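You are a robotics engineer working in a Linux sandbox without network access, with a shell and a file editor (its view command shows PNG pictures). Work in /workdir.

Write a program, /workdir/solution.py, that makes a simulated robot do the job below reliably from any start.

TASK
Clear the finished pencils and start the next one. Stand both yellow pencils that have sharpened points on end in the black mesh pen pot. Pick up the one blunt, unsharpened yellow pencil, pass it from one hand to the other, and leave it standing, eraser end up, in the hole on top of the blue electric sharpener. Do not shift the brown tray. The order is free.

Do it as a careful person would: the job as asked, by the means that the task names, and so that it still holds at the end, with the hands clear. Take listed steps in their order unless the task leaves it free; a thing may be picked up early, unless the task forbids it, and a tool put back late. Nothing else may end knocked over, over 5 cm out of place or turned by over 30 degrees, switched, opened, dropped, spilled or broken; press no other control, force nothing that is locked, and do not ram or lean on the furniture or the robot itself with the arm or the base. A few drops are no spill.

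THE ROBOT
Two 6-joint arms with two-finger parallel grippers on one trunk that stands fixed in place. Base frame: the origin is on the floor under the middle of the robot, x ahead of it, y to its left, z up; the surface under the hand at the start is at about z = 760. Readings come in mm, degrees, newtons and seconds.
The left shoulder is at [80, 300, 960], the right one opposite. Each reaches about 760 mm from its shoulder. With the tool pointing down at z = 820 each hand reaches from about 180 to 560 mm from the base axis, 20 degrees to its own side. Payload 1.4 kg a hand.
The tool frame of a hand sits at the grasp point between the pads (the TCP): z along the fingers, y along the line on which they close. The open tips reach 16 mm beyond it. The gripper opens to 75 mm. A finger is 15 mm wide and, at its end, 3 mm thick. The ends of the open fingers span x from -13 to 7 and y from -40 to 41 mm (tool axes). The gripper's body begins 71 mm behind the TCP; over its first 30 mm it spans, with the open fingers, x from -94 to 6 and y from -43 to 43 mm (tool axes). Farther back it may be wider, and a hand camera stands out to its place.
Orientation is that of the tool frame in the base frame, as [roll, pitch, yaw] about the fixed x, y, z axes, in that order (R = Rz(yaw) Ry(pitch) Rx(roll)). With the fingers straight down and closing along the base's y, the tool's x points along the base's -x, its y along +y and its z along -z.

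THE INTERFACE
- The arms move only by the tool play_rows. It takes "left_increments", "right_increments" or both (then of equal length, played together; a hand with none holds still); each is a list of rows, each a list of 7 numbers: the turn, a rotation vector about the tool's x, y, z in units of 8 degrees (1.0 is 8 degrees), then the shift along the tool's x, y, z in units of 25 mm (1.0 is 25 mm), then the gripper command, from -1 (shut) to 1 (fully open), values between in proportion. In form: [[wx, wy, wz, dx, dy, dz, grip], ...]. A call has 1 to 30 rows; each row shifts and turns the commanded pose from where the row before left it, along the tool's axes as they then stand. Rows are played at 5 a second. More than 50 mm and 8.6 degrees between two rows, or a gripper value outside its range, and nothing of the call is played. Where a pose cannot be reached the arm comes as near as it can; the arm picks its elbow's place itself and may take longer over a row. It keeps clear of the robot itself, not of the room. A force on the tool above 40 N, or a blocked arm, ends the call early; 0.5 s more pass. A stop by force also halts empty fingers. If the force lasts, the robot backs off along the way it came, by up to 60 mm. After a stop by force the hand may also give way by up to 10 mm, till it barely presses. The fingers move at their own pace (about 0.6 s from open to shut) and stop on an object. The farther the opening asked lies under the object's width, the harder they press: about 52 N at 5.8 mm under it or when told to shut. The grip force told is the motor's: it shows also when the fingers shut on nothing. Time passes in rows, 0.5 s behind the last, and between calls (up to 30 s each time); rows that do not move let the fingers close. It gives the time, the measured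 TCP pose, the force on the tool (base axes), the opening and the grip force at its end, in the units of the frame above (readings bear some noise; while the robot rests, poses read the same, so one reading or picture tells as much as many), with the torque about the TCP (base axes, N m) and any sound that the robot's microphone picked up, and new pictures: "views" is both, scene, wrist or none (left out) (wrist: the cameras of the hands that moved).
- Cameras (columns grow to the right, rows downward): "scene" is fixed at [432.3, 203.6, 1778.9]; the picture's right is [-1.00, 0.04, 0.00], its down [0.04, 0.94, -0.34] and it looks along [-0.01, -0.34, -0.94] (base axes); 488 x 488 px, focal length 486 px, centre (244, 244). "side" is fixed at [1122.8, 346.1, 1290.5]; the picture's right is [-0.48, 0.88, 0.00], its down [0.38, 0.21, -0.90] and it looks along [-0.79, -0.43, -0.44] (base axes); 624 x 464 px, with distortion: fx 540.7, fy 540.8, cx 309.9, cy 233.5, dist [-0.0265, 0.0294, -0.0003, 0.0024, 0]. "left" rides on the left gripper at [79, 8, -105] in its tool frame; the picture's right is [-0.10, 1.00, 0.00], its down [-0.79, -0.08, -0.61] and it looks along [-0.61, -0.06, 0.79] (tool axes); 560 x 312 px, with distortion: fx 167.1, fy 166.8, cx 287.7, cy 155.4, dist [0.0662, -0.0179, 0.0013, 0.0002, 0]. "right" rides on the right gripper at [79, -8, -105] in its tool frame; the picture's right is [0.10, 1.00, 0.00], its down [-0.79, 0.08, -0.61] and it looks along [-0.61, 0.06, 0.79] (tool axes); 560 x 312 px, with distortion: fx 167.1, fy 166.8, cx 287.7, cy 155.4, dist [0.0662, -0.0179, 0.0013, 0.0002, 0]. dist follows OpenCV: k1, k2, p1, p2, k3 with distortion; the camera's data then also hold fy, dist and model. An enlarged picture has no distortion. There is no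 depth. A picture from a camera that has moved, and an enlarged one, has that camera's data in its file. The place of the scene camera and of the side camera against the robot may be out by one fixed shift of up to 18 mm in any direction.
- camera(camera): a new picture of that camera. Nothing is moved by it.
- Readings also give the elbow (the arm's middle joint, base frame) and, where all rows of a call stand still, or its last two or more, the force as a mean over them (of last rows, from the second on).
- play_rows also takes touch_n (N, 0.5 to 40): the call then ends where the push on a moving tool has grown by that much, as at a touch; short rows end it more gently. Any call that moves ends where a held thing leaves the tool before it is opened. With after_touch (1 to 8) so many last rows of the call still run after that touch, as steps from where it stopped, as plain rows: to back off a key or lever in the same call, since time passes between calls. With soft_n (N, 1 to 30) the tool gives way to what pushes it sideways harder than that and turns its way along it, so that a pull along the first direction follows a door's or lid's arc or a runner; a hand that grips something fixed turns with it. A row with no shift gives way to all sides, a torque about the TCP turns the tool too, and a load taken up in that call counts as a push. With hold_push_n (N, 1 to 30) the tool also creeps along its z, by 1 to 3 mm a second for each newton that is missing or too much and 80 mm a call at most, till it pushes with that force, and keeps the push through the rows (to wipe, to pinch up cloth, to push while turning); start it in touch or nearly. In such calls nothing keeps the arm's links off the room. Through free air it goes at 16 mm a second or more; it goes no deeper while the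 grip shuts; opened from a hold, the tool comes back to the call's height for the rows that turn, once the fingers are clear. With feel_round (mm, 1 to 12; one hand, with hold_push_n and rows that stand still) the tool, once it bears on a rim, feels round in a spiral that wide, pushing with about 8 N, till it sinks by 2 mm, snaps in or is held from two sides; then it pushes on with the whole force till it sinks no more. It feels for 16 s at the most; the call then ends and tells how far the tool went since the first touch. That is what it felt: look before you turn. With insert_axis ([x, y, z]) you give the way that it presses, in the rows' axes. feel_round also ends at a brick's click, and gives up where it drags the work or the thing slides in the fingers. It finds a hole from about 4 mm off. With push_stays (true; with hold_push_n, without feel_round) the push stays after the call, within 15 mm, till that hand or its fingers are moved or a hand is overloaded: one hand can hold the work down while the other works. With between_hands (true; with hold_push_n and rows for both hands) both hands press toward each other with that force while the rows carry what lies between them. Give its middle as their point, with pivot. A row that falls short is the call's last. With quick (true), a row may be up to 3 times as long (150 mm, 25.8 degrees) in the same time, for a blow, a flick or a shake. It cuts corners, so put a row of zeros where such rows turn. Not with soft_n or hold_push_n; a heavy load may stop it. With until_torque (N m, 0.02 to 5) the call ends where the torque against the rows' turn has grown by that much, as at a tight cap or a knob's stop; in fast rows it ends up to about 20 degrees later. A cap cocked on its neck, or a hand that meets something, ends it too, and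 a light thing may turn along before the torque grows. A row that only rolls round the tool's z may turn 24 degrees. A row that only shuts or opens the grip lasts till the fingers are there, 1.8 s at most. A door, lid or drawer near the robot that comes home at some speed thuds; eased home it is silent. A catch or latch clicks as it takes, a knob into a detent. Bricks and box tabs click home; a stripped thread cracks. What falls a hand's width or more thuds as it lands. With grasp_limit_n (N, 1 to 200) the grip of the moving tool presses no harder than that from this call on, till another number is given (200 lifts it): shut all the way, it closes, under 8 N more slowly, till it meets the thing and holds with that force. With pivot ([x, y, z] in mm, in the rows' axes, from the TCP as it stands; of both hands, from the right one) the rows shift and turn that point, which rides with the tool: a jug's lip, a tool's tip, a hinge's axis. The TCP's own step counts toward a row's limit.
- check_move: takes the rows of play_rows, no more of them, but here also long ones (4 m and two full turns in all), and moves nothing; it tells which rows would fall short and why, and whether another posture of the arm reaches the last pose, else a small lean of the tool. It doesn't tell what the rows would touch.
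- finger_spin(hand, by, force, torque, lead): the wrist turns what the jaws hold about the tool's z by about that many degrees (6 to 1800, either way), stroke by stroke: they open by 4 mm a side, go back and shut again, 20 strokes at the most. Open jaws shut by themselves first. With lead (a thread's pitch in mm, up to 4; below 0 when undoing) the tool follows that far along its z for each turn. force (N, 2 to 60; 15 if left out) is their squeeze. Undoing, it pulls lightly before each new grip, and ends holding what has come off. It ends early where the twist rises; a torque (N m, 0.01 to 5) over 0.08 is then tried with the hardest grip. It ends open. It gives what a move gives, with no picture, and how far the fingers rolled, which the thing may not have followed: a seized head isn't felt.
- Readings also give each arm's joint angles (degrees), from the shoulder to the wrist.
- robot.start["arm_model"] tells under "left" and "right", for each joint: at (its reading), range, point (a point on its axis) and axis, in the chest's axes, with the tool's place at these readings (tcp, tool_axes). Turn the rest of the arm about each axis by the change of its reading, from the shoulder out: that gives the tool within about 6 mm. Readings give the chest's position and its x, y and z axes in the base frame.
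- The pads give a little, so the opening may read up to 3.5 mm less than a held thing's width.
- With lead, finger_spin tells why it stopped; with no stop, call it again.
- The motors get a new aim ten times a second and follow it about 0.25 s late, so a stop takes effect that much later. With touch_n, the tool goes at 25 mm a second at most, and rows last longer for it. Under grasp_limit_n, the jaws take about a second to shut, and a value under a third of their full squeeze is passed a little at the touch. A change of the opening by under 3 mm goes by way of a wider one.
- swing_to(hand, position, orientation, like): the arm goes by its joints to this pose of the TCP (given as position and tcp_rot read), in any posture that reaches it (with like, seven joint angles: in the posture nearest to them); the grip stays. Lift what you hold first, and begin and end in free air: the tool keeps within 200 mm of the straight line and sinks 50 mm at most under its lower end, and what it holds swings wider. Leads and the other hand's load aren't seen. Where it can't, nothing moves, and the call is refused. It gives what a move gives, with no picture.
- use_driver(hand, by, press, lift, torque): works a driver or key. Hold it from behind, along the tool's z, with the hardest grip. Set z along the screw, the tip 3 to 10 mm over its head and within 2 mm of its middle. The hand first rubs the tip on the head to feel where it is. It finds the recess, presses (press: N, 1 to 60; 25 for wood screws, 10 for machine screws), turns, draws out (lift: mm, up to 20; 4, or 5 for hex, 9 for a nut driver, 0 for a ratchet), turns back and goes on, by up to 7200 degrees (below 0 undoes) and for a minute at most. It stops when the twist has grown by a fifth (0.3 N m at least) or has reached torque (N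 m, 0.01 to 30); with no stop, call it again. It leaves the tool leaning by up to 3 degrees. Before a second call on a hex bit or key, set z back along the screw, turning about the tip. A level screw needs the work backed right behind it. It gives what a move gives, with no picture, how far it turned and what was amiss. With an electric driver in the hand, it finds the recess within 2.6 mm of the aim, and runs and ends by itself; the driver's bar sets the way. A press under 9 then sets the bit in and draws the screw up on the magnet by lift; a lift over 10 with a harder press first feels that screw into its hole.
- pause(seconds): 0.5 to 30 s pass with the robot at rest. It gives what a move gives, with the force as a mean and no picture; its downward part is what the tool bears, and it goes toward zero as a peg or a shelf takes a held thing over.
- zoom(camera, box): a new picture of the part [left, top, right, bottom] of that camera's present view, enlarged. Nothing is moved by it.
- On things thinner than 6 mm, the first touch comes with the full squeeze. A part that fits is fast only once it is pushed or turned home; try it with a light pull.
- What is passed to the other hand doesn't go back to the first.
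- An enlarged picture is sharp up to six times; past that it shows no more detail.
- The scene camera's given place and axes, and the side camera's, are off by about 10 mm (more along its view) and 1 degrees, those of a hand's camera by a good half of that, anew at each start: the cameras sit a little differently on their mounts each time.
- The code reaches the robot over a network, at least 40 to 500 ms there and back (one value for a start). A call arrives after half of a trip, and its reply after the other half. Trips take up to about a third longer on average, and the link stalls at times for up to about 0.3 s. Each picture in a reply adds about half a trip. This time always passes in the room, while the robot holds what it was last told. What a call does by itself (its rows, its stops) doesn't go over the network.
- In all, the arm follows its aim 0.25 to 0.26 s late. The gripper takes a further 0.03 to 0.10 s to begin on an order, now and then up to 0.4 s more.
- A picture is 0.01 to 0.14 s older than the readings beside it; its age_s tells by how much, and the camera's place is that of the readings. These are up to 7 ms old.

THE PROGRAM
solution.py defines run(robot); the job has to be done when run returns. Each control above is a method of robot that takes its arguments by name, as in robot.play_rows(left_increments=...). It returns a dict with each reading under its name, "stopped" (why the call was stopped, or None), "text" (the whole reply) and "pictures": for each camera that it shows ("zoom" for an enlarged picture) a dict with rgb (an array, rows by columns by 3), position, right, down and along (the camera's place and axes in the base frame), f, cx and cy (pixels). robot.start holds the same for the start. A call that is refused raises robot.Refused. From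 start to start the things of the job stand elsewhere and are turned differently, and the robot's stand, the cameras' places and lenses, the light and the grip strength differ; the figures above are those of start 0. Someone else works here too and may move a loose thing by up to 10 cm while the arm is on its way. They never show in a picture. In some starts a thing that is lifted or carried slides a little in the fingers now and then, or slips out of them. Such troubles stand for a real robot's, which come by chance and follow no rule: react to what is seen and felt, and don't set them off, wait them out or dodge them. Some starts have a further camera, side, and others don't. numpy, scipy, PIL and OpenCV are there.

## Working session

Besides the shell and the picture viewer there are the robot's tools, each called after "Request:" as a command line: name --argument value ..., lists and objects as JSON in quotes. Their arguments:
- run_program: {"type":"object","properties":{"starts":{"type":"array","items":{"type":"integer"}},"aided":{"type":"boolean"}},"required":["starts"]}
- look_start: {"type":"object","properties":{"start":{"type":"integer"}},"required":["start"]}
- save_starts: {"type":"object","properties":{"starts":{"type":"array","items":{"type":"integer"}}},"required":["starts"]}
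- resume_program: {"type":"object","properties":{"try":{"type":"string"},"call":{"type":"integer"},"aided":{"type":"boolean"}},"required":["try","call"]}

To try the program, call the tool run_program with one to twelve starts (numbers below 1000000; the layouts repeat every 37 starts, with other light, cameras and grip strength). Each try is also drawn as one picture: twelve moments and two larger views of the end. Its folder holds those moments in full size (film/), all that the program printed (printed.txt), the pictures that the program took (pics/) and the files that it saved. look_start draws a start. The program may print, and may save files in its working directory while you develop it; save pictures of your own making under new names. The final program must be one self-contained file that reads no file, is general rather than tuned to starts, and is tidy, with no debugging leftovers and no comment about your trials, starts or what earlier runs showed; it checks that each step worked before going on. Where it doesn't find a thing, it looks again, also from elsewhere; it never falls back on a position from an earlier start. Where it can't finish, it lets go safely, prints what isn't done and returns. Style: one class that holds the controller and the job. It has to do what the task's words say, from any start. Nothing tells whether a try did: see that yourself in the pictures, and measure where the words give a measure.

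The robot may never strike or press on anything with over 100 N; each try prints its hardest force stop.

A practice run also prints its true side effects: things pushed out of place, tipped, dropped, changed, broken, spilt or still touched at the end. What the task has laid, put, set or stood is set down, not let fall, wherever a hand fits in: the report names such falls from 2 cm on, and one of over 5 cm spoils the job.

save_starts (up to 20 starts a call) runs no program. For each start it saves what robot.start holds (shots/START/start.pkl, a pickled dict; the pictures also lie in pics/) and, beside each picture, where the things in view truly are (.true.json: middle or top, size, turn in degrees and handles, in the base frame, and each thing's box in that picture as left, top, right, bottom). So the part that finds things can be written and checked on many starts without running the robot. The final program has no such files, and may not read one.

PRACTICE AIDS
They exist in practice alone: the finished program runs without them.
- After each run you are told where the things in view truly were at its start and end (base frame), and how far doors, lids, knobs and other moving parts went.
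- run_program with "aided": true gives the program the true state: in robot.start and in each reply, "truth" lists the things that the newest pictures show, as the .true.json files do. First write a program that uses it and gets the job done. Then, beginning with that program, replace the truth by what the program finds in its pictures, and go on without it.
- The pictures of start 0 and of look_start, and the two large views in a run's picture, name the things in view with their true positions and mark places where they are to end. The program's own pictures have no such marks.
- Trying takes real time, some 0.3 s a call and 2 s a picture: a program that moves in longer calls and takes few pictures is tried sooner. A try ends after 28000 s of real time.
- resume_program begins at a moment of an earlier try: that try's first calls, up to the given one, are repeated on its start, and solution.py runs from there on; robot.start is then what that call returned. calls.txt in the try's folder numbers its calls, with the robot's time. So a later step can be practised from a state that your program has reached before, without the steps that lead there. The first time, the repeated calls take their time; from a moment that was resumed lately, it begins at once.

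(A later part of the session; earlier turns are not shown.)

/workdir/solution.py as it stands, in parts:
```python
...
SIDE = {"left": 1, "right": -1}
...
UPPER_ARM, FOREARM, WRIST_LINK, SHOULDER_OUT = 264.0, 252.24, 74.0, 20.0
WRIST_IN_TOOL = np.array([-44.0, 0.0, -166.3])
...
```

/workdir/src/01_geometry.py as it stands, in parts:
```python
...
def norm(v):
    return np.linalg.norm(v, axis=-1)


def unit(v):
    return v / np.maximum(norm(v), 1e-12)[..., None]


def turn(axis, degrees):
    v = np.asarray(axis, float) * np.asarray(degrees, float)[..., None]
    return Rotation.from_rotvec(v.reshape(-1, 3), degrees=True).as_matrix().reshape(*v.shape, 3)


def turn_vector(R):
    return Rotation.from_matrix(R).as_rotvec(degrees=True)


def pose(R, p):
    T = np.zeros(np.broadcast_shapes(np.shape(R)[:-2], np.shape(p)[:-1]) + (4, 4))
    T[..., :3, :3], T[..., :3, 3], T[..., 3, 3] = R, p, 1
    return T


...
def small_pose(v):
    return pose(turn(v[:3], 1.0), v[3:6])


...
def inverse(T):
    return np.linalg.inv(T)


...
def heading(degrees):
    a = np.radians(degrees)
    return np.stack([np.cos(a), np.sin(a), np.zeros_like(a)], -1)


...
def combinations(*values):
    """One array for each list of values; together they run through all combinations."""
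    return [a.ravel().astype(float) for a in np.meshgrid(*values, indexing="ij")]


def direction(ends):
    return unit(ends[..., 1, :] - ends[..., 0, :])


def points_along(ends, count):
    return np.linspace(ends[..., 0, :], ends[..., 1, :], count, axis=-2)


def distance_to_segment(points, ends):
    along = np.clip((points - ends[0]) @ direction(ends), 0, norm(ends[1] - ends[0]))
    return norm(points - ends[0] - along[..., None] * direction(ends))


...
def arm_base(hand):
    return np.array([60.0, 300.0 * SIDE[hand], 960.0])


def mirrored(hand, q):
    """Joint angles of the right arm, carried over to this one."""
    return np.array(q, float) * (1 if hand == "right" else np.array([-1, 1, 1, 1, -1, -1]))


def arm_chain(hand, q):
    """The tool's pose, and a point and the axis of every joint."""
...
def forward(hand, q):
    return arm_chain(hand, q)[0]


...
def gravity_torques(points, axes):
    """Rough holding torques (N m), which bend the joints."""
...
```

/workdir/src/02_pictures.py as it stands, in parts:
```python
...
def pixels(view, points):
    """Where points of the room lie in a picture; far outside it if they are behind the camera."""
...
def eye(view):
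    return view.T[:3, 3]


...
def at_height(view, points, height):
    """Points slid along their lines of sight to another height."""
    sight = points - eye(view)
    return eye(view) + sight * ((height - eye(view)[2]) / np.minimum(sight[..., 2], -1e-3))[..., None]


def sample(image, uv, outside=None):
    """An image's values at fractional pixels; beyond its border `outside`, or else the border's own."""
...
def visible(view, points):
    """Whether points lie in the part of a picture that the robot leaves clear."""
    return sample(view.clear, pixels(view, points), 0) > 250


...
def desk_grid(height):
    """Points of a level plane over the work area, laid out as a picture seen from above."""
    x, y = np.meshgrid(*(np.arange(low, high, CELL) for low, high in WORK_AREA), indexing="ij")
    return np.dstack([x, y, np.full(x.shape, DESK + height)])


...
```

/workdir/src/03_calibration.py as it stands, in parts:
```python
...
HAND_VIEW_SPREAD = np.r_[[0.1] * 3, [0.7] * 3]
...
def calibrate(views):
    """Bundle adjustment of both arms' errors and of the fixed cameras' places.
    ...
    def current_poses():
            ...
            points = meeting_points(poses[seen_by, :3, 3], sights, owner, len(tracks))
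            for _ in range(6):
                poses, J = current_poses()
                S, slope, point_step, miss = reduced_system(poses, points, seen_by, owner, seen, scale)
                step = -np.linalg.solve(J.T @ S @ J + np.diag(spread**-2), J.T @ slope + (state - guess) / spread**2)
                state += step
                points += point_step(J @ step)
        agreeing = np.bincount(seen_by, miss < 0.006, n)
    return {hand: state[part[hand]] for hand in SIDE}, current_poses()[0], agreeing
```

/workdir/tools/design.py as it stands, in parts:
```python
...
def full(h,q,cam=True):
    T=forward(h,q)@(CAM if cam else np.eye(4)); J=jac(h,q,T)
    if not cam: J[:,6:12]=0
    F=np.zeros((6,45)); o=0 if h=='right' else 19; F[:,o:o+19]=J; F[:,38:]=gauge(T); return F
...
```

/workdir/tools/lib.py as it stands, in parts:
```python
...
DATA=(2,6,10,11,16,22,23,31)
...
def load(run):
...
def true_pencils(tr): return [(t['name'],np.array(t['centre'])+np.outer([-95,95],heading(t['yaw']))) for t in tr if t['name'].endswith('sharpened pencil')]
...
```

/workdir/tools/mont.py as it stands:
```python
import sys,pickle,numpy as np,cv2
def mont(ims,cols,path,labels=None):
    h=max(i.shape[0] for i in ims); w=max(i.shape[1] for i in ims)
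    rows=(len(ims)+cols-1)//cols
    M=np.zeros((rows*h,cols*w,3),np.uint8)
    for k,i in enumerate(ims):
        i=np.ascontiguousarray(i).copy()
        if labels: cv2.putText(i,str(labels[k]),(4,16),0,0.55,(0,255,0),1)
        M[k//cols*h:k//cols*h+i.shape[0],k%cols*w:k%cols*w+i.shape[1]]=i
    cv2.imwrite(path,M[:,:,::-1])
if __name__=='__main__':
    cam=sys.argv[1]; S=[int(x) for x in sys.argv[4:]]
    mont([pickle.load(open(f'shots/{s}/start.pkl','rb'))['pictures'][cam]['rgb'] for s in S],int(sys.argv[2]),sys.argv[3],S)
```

View /workdir/view/a.png

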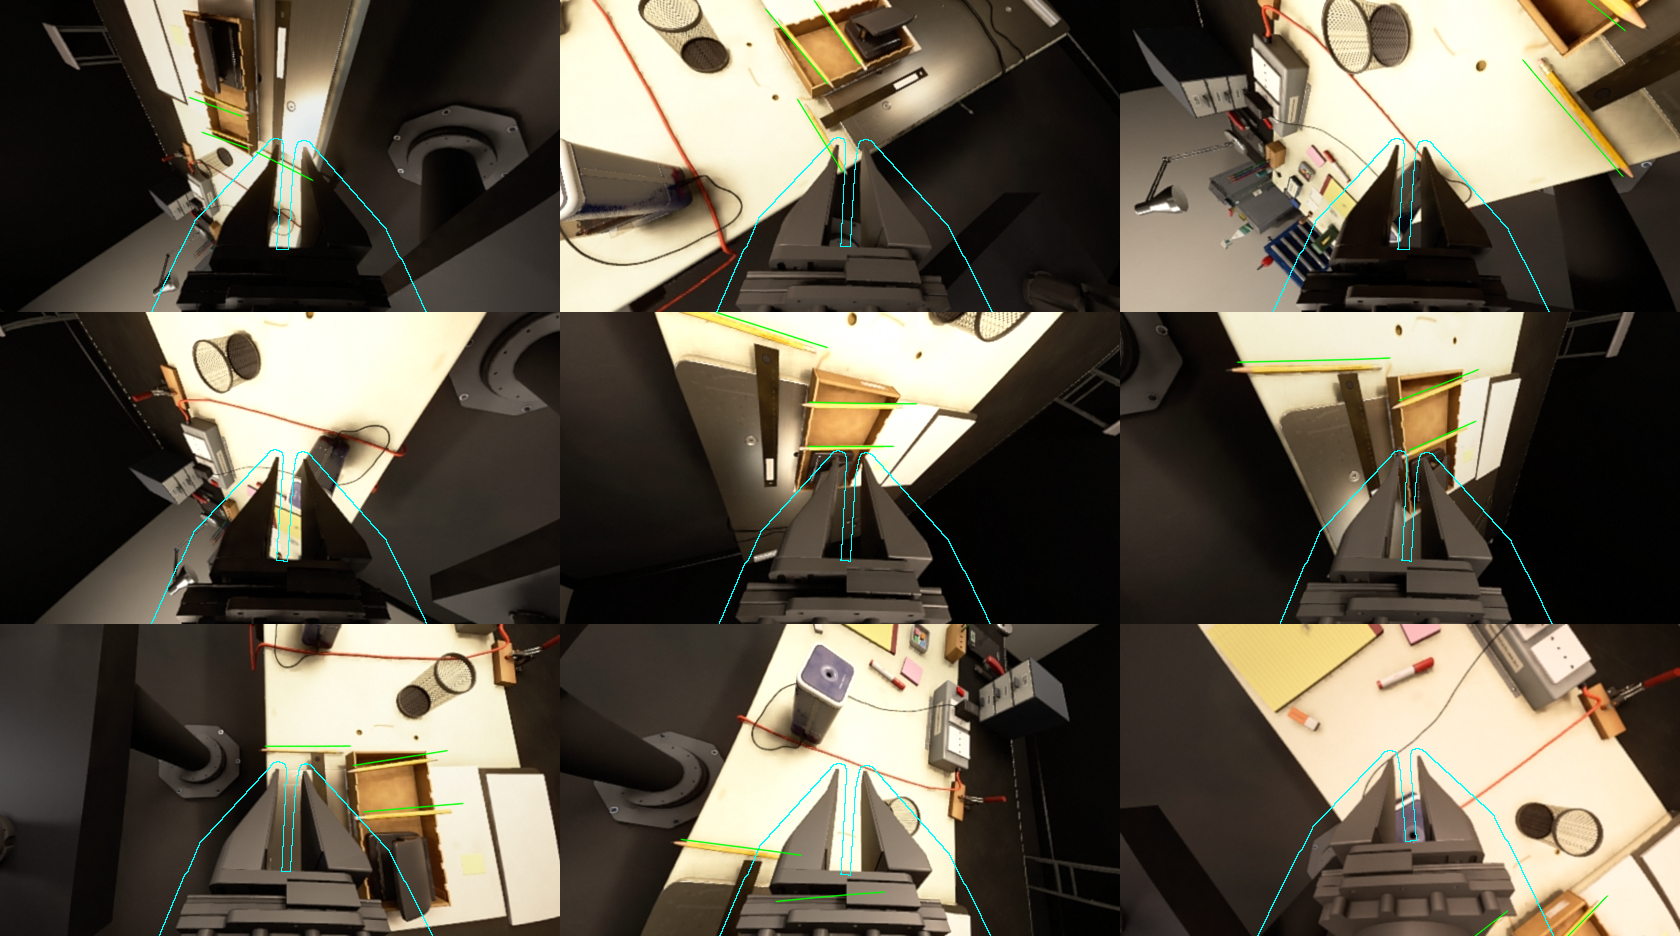

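```bash
cd /workdir; cat > src/04_finding.py <<'E'
# --------------------------------------------------------- finding pencils
# A pencil shows as its paint: a yellow stripe that stops short of the eraser and of a sharpened point.

def stripe_scores(views, segments):
    """For each segment, the share of its visible length that looks like a pencil's paint."""
    points = points_along(segments, 16)
    hits, weights = np.zeros(len(segments)), np.full(len(segments), 4.0)
    for view in views:
        across = 8 * unit(np.cross(direction(segments)[:, None], points - eye(view)))
        middle, left, right = (sample(view.yellow, pixels(view, points + k * across)) for k in (0, -1, 1))
        seen = visible(view, points)
        hits += (np.clip((middle - np.maximum(left, right)) / 30, 0, 1) * seen).sum(1)
        weights += seen.sum(1)
    return hits / weights


def yellow_stripes(view):
    """Stripes as long as a pencil's paint, the clearest first, as segments at half the tray's height."""
    grid = desk_grid(TRAY_HEIGHT / 2)
    image = np.where(visible(view, grid), sample(view.yellow, pixels(view, grid)), -100).astype(np.float32)
    middle, half = grid.mean((0, 1)), norm(np.ptp(grid, axis=(0, 1))) / 2
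    u, v = np.meshgrid(*[np.arange(-half, half, CELL)] * 2, indexing="ij")
    found = []
    for angle in range(0, 180, 3):
        points = middle + u[..., None] * heading(angle) + v[..., None] * heading(angle + 90)
        turned = cv2.blur(sample(image, (points - grid[0, 0])[..., 1::-1] / CELL, -100), (1, 3))
        ridge = turned - np.maximum(np.roll(turned, 4, 1), np.roll(turned, -4, 1))
        score = cv2.blur(np.clip(ridge / 30, 0, 1) * np.clip(turned / 30, 0, 1), (1, int(150 / CELL)))
        peaks = (score > 0.45) & (score == cv2.dilate(score, np.ones((31, 7))))
        found += [(s, p + np.outer([-75, 75], heading(angle))) for s, p in zip(score[peaks], points[peaks])]
    stripes = []
    for _, ends in sorted(found, key=lambda item: -item[0]):
        if all((distance_to_segment(points_along(ends, 10), other) < 12).mean() < 0.4 for other in stripes):
            stripes.append(ends)
    return stripes


def trace_paint(view, ends, reach):
    """Follows the paint within `reach` of a segment.

    Returns a point at each end of the stretch seen, at the segment's distance,
    and for each whether the paint really stops there; or None.
    """
    middle, along = ends.mean(0), direction(ends)
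    s, t = np.arange(-135.0, 136.0), np.arange(-reach - 12, reach + 12.1, 0.5)
    across = unit(np.cross(along, middle - eye(view)))
    grid = middle + s[:, None, None] * along + t[:, None] * across
    yellow = cv2.blur(sample(view.yellow, pixels(view, grid)), (7, 1))
    ridge = np.clip(yellow - np.maximum(np.roll(yellow, 15, 1), np.roll(yellow, -15, 1)), 0, None) * visible(view, grid)
    first, last = combinations(*[np.arange(-reach, reach + 0.1)] * 2)
    lines = (first + last)[:, None] / 2 + (last - first)[:, None] * s / 150
    columns = np.clip(np.rint(2 * (lines - t[0])), 8, len(t) - 9).astype(int)
    rows = np.arange(len(s))
    column = columns[(np.minimum(ridge[rows, columns], 60) @ np.clip((110 - np.abs(s)) / 35, 0, 1)).argmax()]
    window = column[:, None] + np.arange(-8, 9)
    strength = ridge[rows[:, None], window].max(1)
    runs, _ = ndimage.label(ndimage.binary_closing(strength > max(12, 0.3 * np.sort(strength)[-30]), np.ones(9)))
    sizes = np.bincount(runs)
    stretch = np.isin(runs, 1 + np.flatnonzero(sizes[1:] >= 18)) & (strength > 12)
    if stretch.sum() < 30:
        return None
    weights = np.clip(ridge[rows[:, None], window] - 0.3 * strength[:, None], 1e-6, None)
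    centres = (weights * t[window]).sum(1) / weights.sum(1)
    trust = stretch * 1.0
    for _ in range(4):
        line = np.polyval(np.polyfit(s, centres, 1, w=trust), s)
        trust = stretch / (1 + ((centres - line) / 0.7) ** 2)
    spine = middle + s[:, None] * along + line[:, None] * across
    level = np.mean([sample(view.yellow, pixels(view, spine + k * across)) for k in (-1.5, 0, 1.5)], 0)
    seen = visible(view, spine)
    tips, stops = [], []
    for way, end in ((-1, rows[stretch][0]), (1, rows[stretch][-1])):
        near = np.clip(end + way * np.arange(-34, 13), 0, len(s) - 1)
        paint, beyond = np.percentile(level[near[:20]], 60), np.median(level[near[-8:]])
        edge = max(np.flatnonzero(level[near] > (paint + max(beyond, 0.15 * paint)) / 2), default=0)
        tips.append(spine[near[edge]] + 0.5 * way * along)
        stops.append(bool(seen[near[max(edge - 5, 0):edge + 6]].all() and paint - beyond > 15 and 10 < edge < 42))
    return np.array(tips), stops


def fit_paint(views, ends, spread, reach=10.0):
    """The paint's ends that best suit the views, held to the guess `ends` by `spread` (mm along x, y, z).

    Also returns how many views traced it, and which ends were seen.
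    """
    guess = ends
    for reach in (reach, 4.0):
        traces = [(view, *trace) for view in views if (trace := trace_paint(view, ends, reach))]

        def misses(state):
            trial = state.reshape(2, 3)
            along, found = direction(trial), []
            for view, tips, stops in traces:
                plane = unit(np.cross(along, trial[0] - eye(view)))
                sights = unit(tips - eye(view))
                blur = np.hypot(0.7, 0.5 * norm(tips - eye(view)) / view.K[0, 0])
                found += [(tips - eye(view)) @ plane / blur, ((trial - eye(view)) * np.cross(plane, sights)).sum(1) * stops / (2 * blur)]
            return np.concatenate([np.arcsinh(np.concatenate(found + [[]])), ((trial - guess) / spread).ravel()])

        ends = least_squares(misses, ends.ravel()).x.reshape(2, 3)
    return ends, len(traces), np.any([[False, False]] + [stops for _, _, stops in traces], 0)


def lying_pencil(view, stripe, others):
    """The paint's ends of a stripe in one view, at the heights that other views show; or None."""
    trace = trace_paint(view, stripe, 6.0)
    if trace is None:
        return None
    first, last = combinations(*[np.arange(0, 76, 4)] * 2)
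    segments = at_height(view, trace[0], DESK + np.c_[first, last])
    scores = stripe_scores(others, segments) - 0.001 * np.abs(first - last)
    if scores.max() < 0.25:
        return None
    return fit_paint([view, *others], segments[scores.argmax()], 30.0, 6.0)[0]
E
cat > tools/t2.py <<'E'
exec(open('/workdir/tools/lib.py').read())
for s in DATA:
    log,E,tr=load(f'runs/006_start{s}'); V=[v for t,v in log if t=='survey']; Zs=[v for t,v in log if t.startswith('zoom') and 'sharpened' in t and v.camera=='scene']
    t0=time.time(); st=yellow_stripes(V[0]); print('==',s,len(st),round(time.time()-t0,1))
    for e in st:
        k=np.argmin([norm(e.mean(0)-p.mean(0)) for n,p in true_pencils(tr)]); n,p=true_pencils(tr)[k]
        out=[]
        for others in (V[17:],V[1:17]):
            r=lying_pencil(Zs[k],e,others)
            if r is None: out.append(None); continue
            if direction(r)@direction(p)<0: r=r[::-1]
            pp=p+np.outer([20,0 if n[0]=='u' else -20],direction(p))
            out.append(f'L {norm(r[1]-r[0]):.1f} {(r-pp).ravel()} sc {stripe_scores(others,r[None])[0]:.2f}')
        print(n[:5],*out)
E
OMP_NUM_THREADS=1 python3 tools/t2.py
```

```text
== 2 3 1.4
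unsha L 168.3 [ -6.1   2.9  -2.2  -8.1   2.8 -10.8] sc 0.94 L 168.5 [ -6.5   3.   -3.5  -8.2   3.  -10.5] sc 0.93
sharp L 146.5 [-5.8  2.6 -9.4 -2.2  2.3 -5.3] sc 0.88 L 145.8 [-6.4  3.  -7.9 -2.1  2.7 -4.8] sc 0.95
sharp L 146.0 [-7.4  2.  -7.2 -4.4 -0.8 -4.8] sc 0.79 L 145.7 [-6.3  1.4 -6.3 -3.2 -1.6 -4.7] sc 0.94
== 6 3 1.2
unsha L 168.4 [-12.   -8.3  -2.6 -13.7 -10.9 -11.4] sc 0.96 L 170.0 [-12.3  -8.   -3.3 -12.5 -10.6 -11.3] sc 0.93
sharp L 147.3 [ -9.6 -10.5 -10.2  -7.1  -8.4  -5.1] sc 0.88 L 146.4 [-10.2  -9.7  -8.6  -6.7  -7.6  -4.6] sc 0.96
sharp L 147.0 [-10.2  -7.2  -4.9 -13.2  -5.8  -6.6] sc 0.91 L 147.1 [ -9.7  -7.5  -4.4 -12.6  -6.1  -6.1] sc 0.96
== 10 3 1.3
unsha L 168.6 [-0.5  8.1  1.8 -2.1 10.5 -5. ] sc 0.96 L 168.8 [-0.9  8.4  1.9 -2.3 10.4 -5.1] sc 0.91
sharp L 147.4 [-1.5  9.6 -3.9  1.5  7.2 -0.7] sc 0.91 L 145.7 [-2.9 10.1 -2.4  1.8  7.7  0.1] sc 0.89
sharp L 147.1 [-5.5  5.7 -1.  -1.5  6.8  0.5] sc 0.97 L 145.6 [-6.5  4.9  1.8 -1.4  7.1  1.3] sc 0.89
== 11 3 1.3
unsha L 168.5 [-13.2 -10.6  -4.5 -14.9 -13.9 -13.5] sc 0.90 L 166.6 [-13.8 -10.9  -6.5 -17.3 -14.2 -14.1] sc 0.63
sharp L 146.7 [-11.3 -12.9 -10.9  -8.3  -9.9  -7.6] sc 0.71 L 145.9 [-12.7 -13.1 -11.1  -8.9  -9.6  -7.2] sc 0.74
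sharp L 148.9 [-12.1 -10.5  -9.4 -10.8  -6.5  -6.1] sc 0.93 L 147.4 [-12.5  -9.6  -7.4  -9.8  -6.3  -5.5] sc 0.90
== 16 3 1.2
unsha L 168.6 [-7.5  0.5 -0.6 -9.2  1.3 -9.9] sc 0.79 L 167.9 [ -7.2   0.1  -2.7  -9.5   1.1 -10. ] sc 0.87
sharp L 148.4 [ -6.5   0.8 -10.4  -4.7   0.3  -5.2] sc 0.60 L 146.4 [-8.   1.3 -7.6 -4.3  0.7 -4.3] sc 0.91
sharp L 147.1 [-9.8 -0.5 -5.3 -7.7 -2.5 -3.1] sc 0.95 L 148.0 [-8.5 -0.9 -5.3 -7.2 -2.5 -3.8] sc 0.98
== 22 3 1.3
unsha L 168.8 [-12.3  -3.6   1.6 -13.6  -6.2  -6.8] sc 0.89 L 167.8 [-12.2  -2.6   2.4 -14.5  -6.   -6.3] sc 0.93
sharp L 146.3 [-10.9  -6.   -4.3  -7.4  -4.1  -0.7] sc 0.70 L 144.6 [-11.7  -5.7  -3.4  -6.5  -3.4   0.1] sc 0.94
sharp L 146.3 [-9.9 -5.2 -1.7 -6.  -2.4  1.7] sc 0.94 L 145.5 [-10.   -5.1  -1.2  -5.2  -2.2   2.9] sc 0.97
== 23 3 1.2
unsha L 167.7 [ -2.5   9.2  -2.4  -5.1  12.2 -10.4] sc 0.92 L 169.7 [ -3.    9.3  -3.   -3.6  12.4 -10.5] sc 0.94
sharp L 146.7 [-4.2 11.7 -8.3 -0.5  8.9 -4.7] sc 0.86 L 146.5 [-4.6 11.9 -8.1 -0.7  9.4 -3.7] sc 0.95
sharp L 147.2 [-8.5  8.5 -8.  -5.4  7.8 -4.6] sc 0.91 L 146.7 [-9.2  8.7 -6.4 -5.5  7.9 -3.7] sc 0.82
== 31 3 1.3
unsha L 169.0 [-12.1 -11.4  -2.2 -13.2 -16.   -9.5] sc 0.95 L 170.1 [-12.5 -11.3  -2.7 -12.4 -15.2  -8.5] sc 0.91
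sharp L 147.3 [ -9.  -14.6  -6.9  -6.6 -11.3  -4.3] sc 0.88 L 146.7 [ -9.2 -14.1  -6.4  -6.3 -10.6  -4. ] sc 0.94
sharp L 147.2 [ -6.3 -11.   -6.6  -3.3  -7.8  -3.6] sc 0.95 L 147.2 [ -5.8 -10.8  -6.4  -2.8  -7.1  -3.6] sc 0.88
```

```bash
cd /workdir; python3 - <<'E'
s=open('/workdir/src/03_calibration.py').read()
s=s.replace("current_poses()[0], agreeing","current_poses()[0], agreeing, points[np.bincount(owner, miss < 0.004) >= 4]")
open('/workdir/src/03_calibration.py','w').write(s)
E
cat > tools/t3.py <<'E'
exec(open('/workdir/tools/lib.py').read())
HAND_VIEW_SPREAD[:]=[.6]*3+[4]*3
for s in [int(a) for a in sys.argv[1:]]:
    log,E,tr=load(f'runs/006_start{s}'); V=[v for t,v in log if t=='survey']
    t0=time.time(); E2,P,ag,pts=calibrate(V)
    for v,T in zip(V,P): v.T=T
    Zs=[v for t,v in log if t.startswith('zoom') and 'sharpened' in t and v.camera=='scene']
    for z in Zs: z.T=P[0]
    A=[];B=[]
    for e in yellow_stripes(V[0]):
        k=np.argmin([norm(e.mean(0)-p.mean(0)) for n,p in true_pencils(tr)]); n,p=true_pencils(tr)[k]
        r=lying_pencil(Zs[k],e,V[1:])
        if direction(r)@direction(p)<0: r=r[::-1]
        A.append(r); B.append((n,p))
    pickle.dump((P,pts,A,B,tr,[(v.camera,getattr(v,'q',None),getattr(v,'play',0),v.given) for v in V]),open(f'/tmp/free{s}.pkl','wb'))
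    print(s,len(pts),round(time.time()-t0))
E
(OMP_NUM_THREADS=1 python3 tools/t3.py 2 6 10 11 &  OMP_NUM_THREADS=1 python3 tools/t3.py 16 22 23 31; wait)
python3 - <<'E'
import pickle,numpy as np
import matplotlib; matplotlib.use('Agg'); import matplotlib.pyplot as plt
f,ax=plt.subplots(2,3,figsize=(16,8))
for i,s in enumerate((11,23)):
    P,pts,*_=pickle.load(open(f'/tmp/free{s}.pkl','rb'))
    m=(abs(pts[:,2]-800)<80)&(abs(pts[:,0]-600)<450)&(abs(pts[:,1])<800); p=pts[m]
    ax[i,0].scatter(p[:,0],p[:,1],c=p[:,2],vmin=740,vmax=800,cmap='jet',s=10); ax[i,1].plot(p[:,0],p[:,2],'.'); ax[i,2].plot(p[:,1],p[:,2],'.')
plt.tight_layout(); plt.savefig('view/a.png',dpi=90)
E
```

```text
16 209 12
22 225 10
23 178 10
31 199 10
2 237 12
6 191 10
10 256 11
11 230 11Traceback (most recent call last):
  File "<stdin>", line 2, in <module>
ModuleNotFoundError: No module named 'matplotlib'
```

```bash
cd /workdir; cat > tools/t4.py <<'E'
exec(open('/workdir/tools/lib.py').read())
np.set_printoptions(precision=2)
def truthposes(s):
    P,pts,A,B,tr,meta=pickle.load(open(f'/tmp/free{s}.pkl','rb'))
    def sim(x,p): return (1+x[6]/100)*(p-[500,0,780])@turn(x[:3],1.).T+[500,0,780]+x[3:6]
    def res(x,full=False):
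        r=[]
        for a,(n,p) in zip(A,B):
            q=sim(x,a); u=direction(p)
            r+=list(((q-p)@np.cross(Z,u))/0.7)
            if n[0]=='s': r+=list((q[:,2]-np.where(p[:,2]<800,763.6,p[:,2]))/(0.6 if p[0,2]<800 else 2.5))+[((q-p).mean(0)@u+x[7])/0.7]
            else: r+=[(q[:,2].mean()-821.3)/1,((q[1]-p[1])@u)/.7]
        q=sim(x,pts); d=(q[:,2]-760)[(abs(q[:,2]-761)<x0[8])&(q[:,1]>-150)&(q[:,1]<700)&(q[:,0]<900)]
        if full: return np.array(r),q,d
        return np.r_[r,x[7]/1]
    x0=np.r_[np.zeros(8),8]
    x=least_squares(res,np.zeros(8)).x
    r,q,d=res(x,True)
    return x,r,q,np.array([pose(turn(x[:3],1.)@T[:3,:3],sim(x,T[:3,3])) for T in P]),meta
if __name__=='__main__':
  for s in DATA:
    x,r,q,P,meta=truthposes(s); print(s,x,'rms',r.std().round(2))
    m=(q[:,0]>250)&(q[:,0]<950)&(abs(q[:,1])<700)
    print('   z hist 745..830 by 3',np.histogram(q[m,2],np.arange(745,830,3))[0].tolist())
E
OMP_NUM_THREADS=1 python3 tools/t4.py
```

```text
2 [ 0.08 -0.9  -0.01  6.19 -1.34  2.13  1.77  1.25] rms 0.4
   z hist 745..830 by 3 [0, 0, 0, 0, 28, 14, 7, 11, 3, 5, 10, 28, 14, 6, 2, 3, 2, 4, 2, 4, 4, 1, 1, 3, 15, 5, 5, 8]
6 [ 0.17 -0.73  0.74  9.29  9.53  4.12  0.77  1.96] rms 0.46
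   z hist 745..830 by 3 [0, 0, 0, 5, 17, 12, 4, 6, 4, 3, 5, 32, 17, 2, 2, 2, 2, 1, 4, 1, 0, 0, 2, 7, 10, 6, 4, 4]
10 [ 0.09 -0.61 -0.77  5.59 -3.77 -1.69  1.32  1.54] rms 0.44
   z hist 745..830 by 3 [0, 0, 0, 0, 24, 20, 11, 14, 5, 12, 8, 25, 9, 8, 1, 6, 0, 5, 2, 1, 1, 2, 3, 10, 8, 7, 10, 7]
11 [ 0.4  -0.87  1.08  9.18  7.53  4.57  0.42  1.79] rms 0.64
   z hist 745..830 by 3 [0, 0, 0, 0, 1, 25, 12, 16, 12, 2, 4, 14, 3, 3, 0, 4, 2, 6, 2, 5, 0, 0, 2, 3, 13, 11, 2, 1]
16 [ 0.49 -0.94 -0.01  7.22  0.27  0.25  0.76  1.46] rms 0.57
   z hist 745..830 by 3 [0, 0, 0, 0, 1, 19, 7, 5, 5, 4, 23, 11, 7, 7, 3, 0, 1, 2, 0, 1, 4, 0, 0, 2, 12, 14, 4, 0]
22 [ 0.53 -1.2   0.75  9.45  4.17  1.22  1.21  1.35] rms 0.56
   z hist 745..830 by 3 [0, 0, 0, 1, 0, 25, 12, 12, 2, 6, 24, 17, 16, 12, 4, 1, 2, 4, 1, 0, 0, 4, 2, 5, 9, 10, 8, 0]
23 [ 0.23 -0.78 -0.64  5.73 -5.97  0.89  1.08  1.68] rms 0.56
   z hist 745..830 by 3 [0, 0, 1, 0, 10, 17, 7, 3, 2, 2, 9, 20, 3, 5, 2, 0, 1, 2, 5, 1, 1, 1, 1, 0, 11, 4, 3, 3]
31 [ 0.43 -0.8   1.37  5.15 10.7   4.87  0.11  1.46] rms 0.51
   z hist 745..830 by 3 [0, 0, 0, 1, 9, 19, 7, 3, 4, 5, 19, 12, 12, 5, 1, 1, 3, 2, 1, 3, 3, 2, 1, 1, 10, 9, 1, 2]
```

```bash
cd /workdir; cat > tools/t5.py <<'E'
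__name__='x'; exec(open('/workdir/tools/t4.py').read())
def chain(hand,q,L):
    R=turn(Z,q[:,0]); p=(SHOULDER_OUT+L[0])*R[...,0]
    for j,l in ((1,UPPER_ARM+L[1]),(2,FOREARM+L[2]),(3,WRIST_LINK+L[3])):
        R=R@turn(Y,q[:,j]); p=p+l*R[...,2]
    R=R@turn(X,q[:,4])@turn(Z,q[:,5]); return pose(R,p-R@WRIST_IN_TOOL)
D=[]
for s in DATA:
    x,r,q,P,meta=truthposes(s)
    for h in SIDE:
        idx=[i for i,m in enumerate(meta) if m[0]==h]; Q=np.array([meta[i][1] for i in idx])
        prev=np.vstack([mirrored(h,(-40,-5,75,70,0,0)),Q[:-1]])
        D.append(SimpleNamespace(s=s,h=h,Q=Q,P=P[idx],mount=inverse(forward(h,Q))@np.array([meta[i][3] for i in idx]),dirn=np.sign(Q-prev),tq=np.array([gravity_torques(*arm_chain(h,q)[1:]) for q in Q])))
groups=dict(off=(6,3),mount=(6,np.r_[[.5]*3,[5]*3]),sag=(6,.5),back0=(1,.2),back=(6,.2),gsign=(6,.3),base_r=(3,1),base_t=(3,8),link=(4,3),gain=(6,1))
def fit(d,use):
    sp=np.concatenate([np.ones(groups[g][0])*groups[g][1] for g in use])
    def unpack(x):
        o={g:np.zeros(n) for g,(n,_) in groups.items()}; k=0
        for g in use: o[g]=x[k:k+groups[g][0]]; k+=groups[g][0]
        return o
    def res(x,raw=False):
        o=unpack(x); q=d.Q+o['off']+o['sag']*d.tq-o['back']*d.dirn+o['gsign']*np.tanh(d.tq/0.1)+o['gain']*(d.Q-d.Q.mean(0))/100; q[:,0]-=o['back0']*d.dirn[:,0]
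        T=pose(turn(o['base_r'],1.),arm_base(d.h)+o['base_t'])@chain(d.h,q,o['link'])@d.mount@small_pose(o['mount'])
        e=np.c_[turn_vector(T[:,:3,:3]@d.P[:,:3,:3].transpose(0,2,1)),T[:,:3,3]-d.P[:,:3,3]]
        if raw: return e
        return np.r_[(e/np.r_[[.15]*3,[1]*3]).ravel(),x/sp]
    x=least_squares(res,np.zeros(len(sp))).x
    return unpack(x),res(x,True)
B=['off','mount','back0']
for use in (B,B+['sag'],B+['sag','base_r'],B+['sag','base_t'],B+['sag','base_r','base_t'],B+['sag','link'],B+['sag','gain'],B+['sag','back'],B+['sag','gsign'],list(groups)):
    R=[fit(d,use) for d in D]; e=np.vstack([r[1] for r in R]); print(use[3:],'rms',e.std(0))
    for g in use[3:]+['off']:
        a=np.array([r[0][g] for r in R]); print('      ',g,a.mean(0),'sd',a.std(0))
E
OMP_NUM_THREADS=1 python3 tools/t5.py
```

```text
[] rms [0.33 0.31 0.19 2.18 1.96 2.41]
       off [-0.16  0.42 -0.6   1.29 -0.1   0.83] sd [0.7  0.69 1.26 1.79 1.62 1.6 ]
['sag'] rms [0.33 0.23 0.19 2.1  1.98 2.17]
       sag [-0.    0.02  0.18  0.06 -0.33  0.  ] sd [0.   0.03 0.24 0.24 0.33 0.  ]
       off [-0.16  0.21 -1.61  1.34 -0.1   0.83] sd [0.7  1.   2.4  1.82 1.62 1.59]
['sag', 'base_r'] rms [0.15 0.18 0.14 1.94 1.76 1.85]
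       sag [0.   0.04 0.23 0.18 0.56 0.  ] sd [0.   0.03 0.24 0.25 0.19 0.  ]
       base_r [ 0.39 -1.04 -0.01] sd [0.38 0.32 0.07]
       off [-0.07  0.96 -1.88  1.39  0.21  0.73] sd [0.6  0.99 2.39 1.83 1.48 1.58]
['sag', 'base_t'] rms [0.3  0.14 0.17 0.98 1.22 1.45]
       sag [-0.    0.03  0.09  0.15 -0.31 -0.  ] sd [0.   0.01 0.11 0.12 0.32 0.  ]
       base_t [ 2.78 -1.71  0.16] sd [5.34 2.91 3.39]
       off [ 0.09 -0.29 -0.37  0.92 -0.01  1.03] sd [0.46 0.26 0.78 1.52 1.55 1.6 ]
['sag', 'base_r', 'base_t'] rms [0.1  0.09 0.1  0.8  0.86 0.79]
       sag [-0.    0.05  0.14  0.29  0.64 -0.  ] sd [0.   0.01 0.1  0.11 0.14 0.  ]
       base_r [ 0.31 -1.2   0.01] sd [0.19 0.33 0.05]
       base_t [ 3.67 -0.78 -0.02] sd [5.33 3.01 3.61]
       off [ 0.05  0.5  -0.53  0.91  0.17  0.88] sd [0.41 0.32 0.78 1.55 1.54 1.57]
['sag', 'link'] rms [0.32 0.2  0.19 1.33 1.89 1.44]
       sag [-0.    0.05  0.02  0.25 -0.33 -0.  ] sd [0.   0.01 0.09 0.08 0.34 0.  ]
       link [2.46 0.48 1.05 0.79] sd [2.78 1.05 1.62 1.32]
       off [-0.16 -0.79  0.21  1.08 -0.09  0.84] sd [0.7  0.26 0.55 1.33 1.62 1.59]
['sag', 'gain'] rms [0.32 0.25 0.2  1.71 1.82 1.88]
       sag [-0.    0.09  0.11  0.5  -0.38  0.  ] sd [0.   0.06 0.23 0.28 0.2  0.  ]
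       gain [ 0.13 -0.04  0.96  1.36 -0.05  0.01] sd [0.21 0.69 1.07 1.44 0.19 0.11]
       off [-0.16 -0.24 -1.49  1.31 -0.1   0.84] sd [0.71 0.92 2.52 1.7  1.62 1.59]
['sag', 'back'] rms [0.32 0.23 0.2  2.01 1.92 2.14]
       sag [-0.    0.03  0.12  0.04 -0.32  0.  ] sd [0.   0.03 0.2  0.24 0.29 0.  ]
       back [ 0.06  0.03 -0.04  0.03 -0.01 -0.01] sd [0.04 0.06 0.1  0.05 0.05 0.06]
       off [-0.16  0.15 -1.32  1.38 -0.08  0.83] sd [0.71 0.94 2.2  1.87 1.62 1.59]
['sag', 'gsign'] rms [0.33 0.23 0.19 2.12 2.   2.1 ]
       sag [-0.    0.02  0.17 -0.02 -0.49 -0.  ] sd [0.   0.04 0.23 0.38 0.33 0.  ]
       gsign [ 0.    0.   -0.02  0.07  0.07  0.  ] sd [0.   0.01 0.02 0.14 0.05 0.  ]
       off [-0.16  0.24 -1.52  1.34 -0.1   0.83] sd [0.7  1.04 2.32 1.82 1.62 1.6 ]
['back0', 'back', 'gsign', 'base_r', 'base_t', 'link', 'gain'] rms [0.08 0.07 0.07 0.62 0.66 0.58]
       back0 [0.07] sd [0.01]
       back [ 0.07  0.05 -0.    0.    0.03  0.03] sd [0.01 0.02 0.03 0.02 0.04 0.03]
       gsign [-0.    0.   -0.    0.16  0.11 -0.  ] sd [0.   0.   0.01 0.05 0.07 0.  ]
       base_r [ 0.32 -1.18  0.01] sd [0.18 0.33 0.05]
       base_t [ 1.75 -0.75 -1.1 ] sd [5.68 3.48 3.07]
       link [ 0.7   0.88  1.03 -0.07] sd [0.85 0.85 1.06 0.76]
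       gain [ 0.01 -0.03  0.15 -0.06 -0.22 -0.02] sd [0.09 0.17 0.21 0.16 0.13 0.05]
       off [ 0.05  0.28 -0.17  1.17  0.18  0.88] sd [0.41 0.38 0.66 1.41 1.55 1.56]
```

```bash
cd /workdir; python3 - <<'E'
s=open('tools/t5.py').read()
s=s[:s.index("B=['off'")]
s+='''
groups['base_r']=(3,2); groups['sag']=(6,np.array([.01,.3,.3,.5,.7,.01]))
use=['off','mount','back0','sag','base_r','base_t','gsign']
R=[fit(d,use) for d in D]; e=np.vstack([r[1] for r in R]); print(e.std(0))
for h in SIDE:
  for d,(o,_) in zip(D,R):
    if d.h==h: print(d.s,h[0],o['base_r'],o['base_t'].round(1),'off',o['off'].round(1),'sag',o['sag'][1:5],'gs',o['gsign'][3:5],o['back0'],o['mount'].round(1))
print(D[1].tq.min(0),D[1].tq.max(0))
'''
open('tools/t6.py','w').write(s)
E
OMP_NUM_THREADS=1 python3 tools/t6.py
```

```text
[0.1  0.08 0.09 0.81 0.84 0.75]
2 l [ 0.06 -1.1  -0.06] [1.1 1.9 5.5] off [-0.1  0.5  0.6 -0.6 -0.9 -0.9] sag [0.05 0.08 0.28 0.49] gs [0.07 0.15] [0.11] [-0.2  0.3  0.   6.3 -2.   2.7]
6 l [ 0.29 -0.8   0.1 ] [1.6 5.3 5.3] off [ 0.2  0.7  0.2 -0.7  1.7 -0.8] sag [0.03 0.07 0.16 0.27] gs [0.12 0.11] [0.1] [ 0.1 -0.5 -0.5  4.7 -5.1  0.7]
10 l [ 0.13 -1.09  0.12] [ 7.   5.  -1.1] off [ 0.3  0.9 -1.8  2.5  2.1  1.7] sag [0.03 0.23 0.13 0.22] gs [0.09 0.26] [0.15] [ 0.1  0.2  0.2  2.4  0.1 -9.1]
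11 l [ 0.29 -1.28 -0.2 ] [-0.7 -2.7  3.6] off [-0.4  0.1  0.  -0.1 -2.1  1.4] sag [0.07 0.03 0.48 0.48] gs [-0.03  0.16] [0.1] [-0.2  0.1  0.   2.3  2.9 -0.1]
16 l [ 0.66 -0.97  0.18] [ 3.2  0.1 -0.3] off [ 0.4  0.2 -0.5  1.6  1.9  3.2] sag [0.04 0.09 0.13 0.07] gs [0.06 0.12] [0.15] [-0.4 -0.1  0.1 -2.7 -1.1 -1.6]
22 l [ 0.42 -1.59  0.06] [-0.4 -0.8  2.4] off [ 0.1  0.9  1.2 -0.1  0.4 -1.7] sag [ 0.04 -0.18  0.37  0.04] gs [0.18 0.24] [0.11] [ 0.2  0.6  0.4  1.2 -1.9 -3.3]
23 l [ 0.07 -1.56 -0.01] [ 7.2 -0.8 -1.5] off [-0.   0.9 -0.9  2.3 -0.2  2.3] sag [0.04 0.17 0.17 0.3 ] gs [0.09 0.24] [0.12] [ 0.3  0.2  0.2  2.1  1.7 -5.7]
31 l [ 0.58 -0.7  -0.14] [-5.7 -2.   1.4] off [-0.3  0.1 -0.7 -0.9 -1.   2.5] sag [0.04 0.1  0.19 0.28] gs [0.05 0.13] [0.11] [ 0.   0.   0.1  2.5 -1.8 -1.4]
2 r [ 0.22 -1.64 -0.12] [ 1.5 -4.7  4.7] off [-0.3  1.1  0.3 -0.6 -2.1  2.1] sag [0.06 0.16 0.17 0.26] gs [0.07 0.14] [0.13] [-0.  -0.4 -0.2 -3.2 -0.5 -5.2]
6 r [ 0.17 -1.12  0.22] [10.   1.7  2.1] off [ 0.5  0.7  0.1  1.8  2.1 -1.1] sag [0.04 0.1  0.25 0.32] gs [0.07 0.11] [0.13] [ 0.   0.4  0.1  4.5 -3.8  8.7]
10 r [ 0.03 -0.94 -0.12] [-2.9 -2.   2.1] off [-0.3  0.5 -0.6 -0.8 -1.1  0.8] sag [0.04 0.18 0.13 0.61] gs [0.09 0.06] [0.11] [-0.   0.1 -0.   5.9 -2.4  0.6]
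11 r [ 0.4  -1.15  0.07] [12.7 -0.9 -3.4] off [ 0.2  0.6 -1.5  3.4  1.1  1.5] sag [0.04 0.25 0.07 0.32] gs [0.04 0.1 ] [0.15] [ 0.1  0.2  0.3 -3.2 -7.3  3.2]
16 r [ 0.5  -1.75  0.1 ] [ 3.7 -3.1 -5.1] off [ 0.2  0.7 -0.7  0.8  0.7  0.5] sag [0.05 0.18 0.21 0.39] gs [0.05 0.13] [0.09] [-0.2 -0.1 -0.1  0.1  1.3  0.9]
22 r [ 0.57 -1.91 -0.16] [ 9.2 -5.9 -5.5] off [-0.4  0.9 -0.7  2.3 -2.2  0.4] sag [0.04 0.18 0.15 0.55] gs [0.12 0.15] [0.12] [-0.3 -0.  -0.   0.1 -1.4 -3.4]
23 r [ 0.26 -1.07  0.27] [-1.5 -3.8  0.3] off [ 0.6  0.  -0.3 -0.9  2.3  3.3] sag [0.06 0.17 0.31 0.38] gs [-0.01  0.12] [0.09] [-0.1  0.4  0.5 -1.  -0.6 -7.3]
31 r [ 0.36 -1.19 -0.04] [12.   0.5 -5.6] off [-0.1  0.2 -0.6  3.3  0.2 -1.1] sag [0.05 0.11 0.33 0.26] gs [0.05 0.12] [0.13] [-0.1 -0.   0.1 -3.9 -5.6 -5.2]
[ 0.    1.65  4.48 -0.18 -0.49  0.  ] [ 0.   11.38  5.95  1.19  0.52  0.  ]
```

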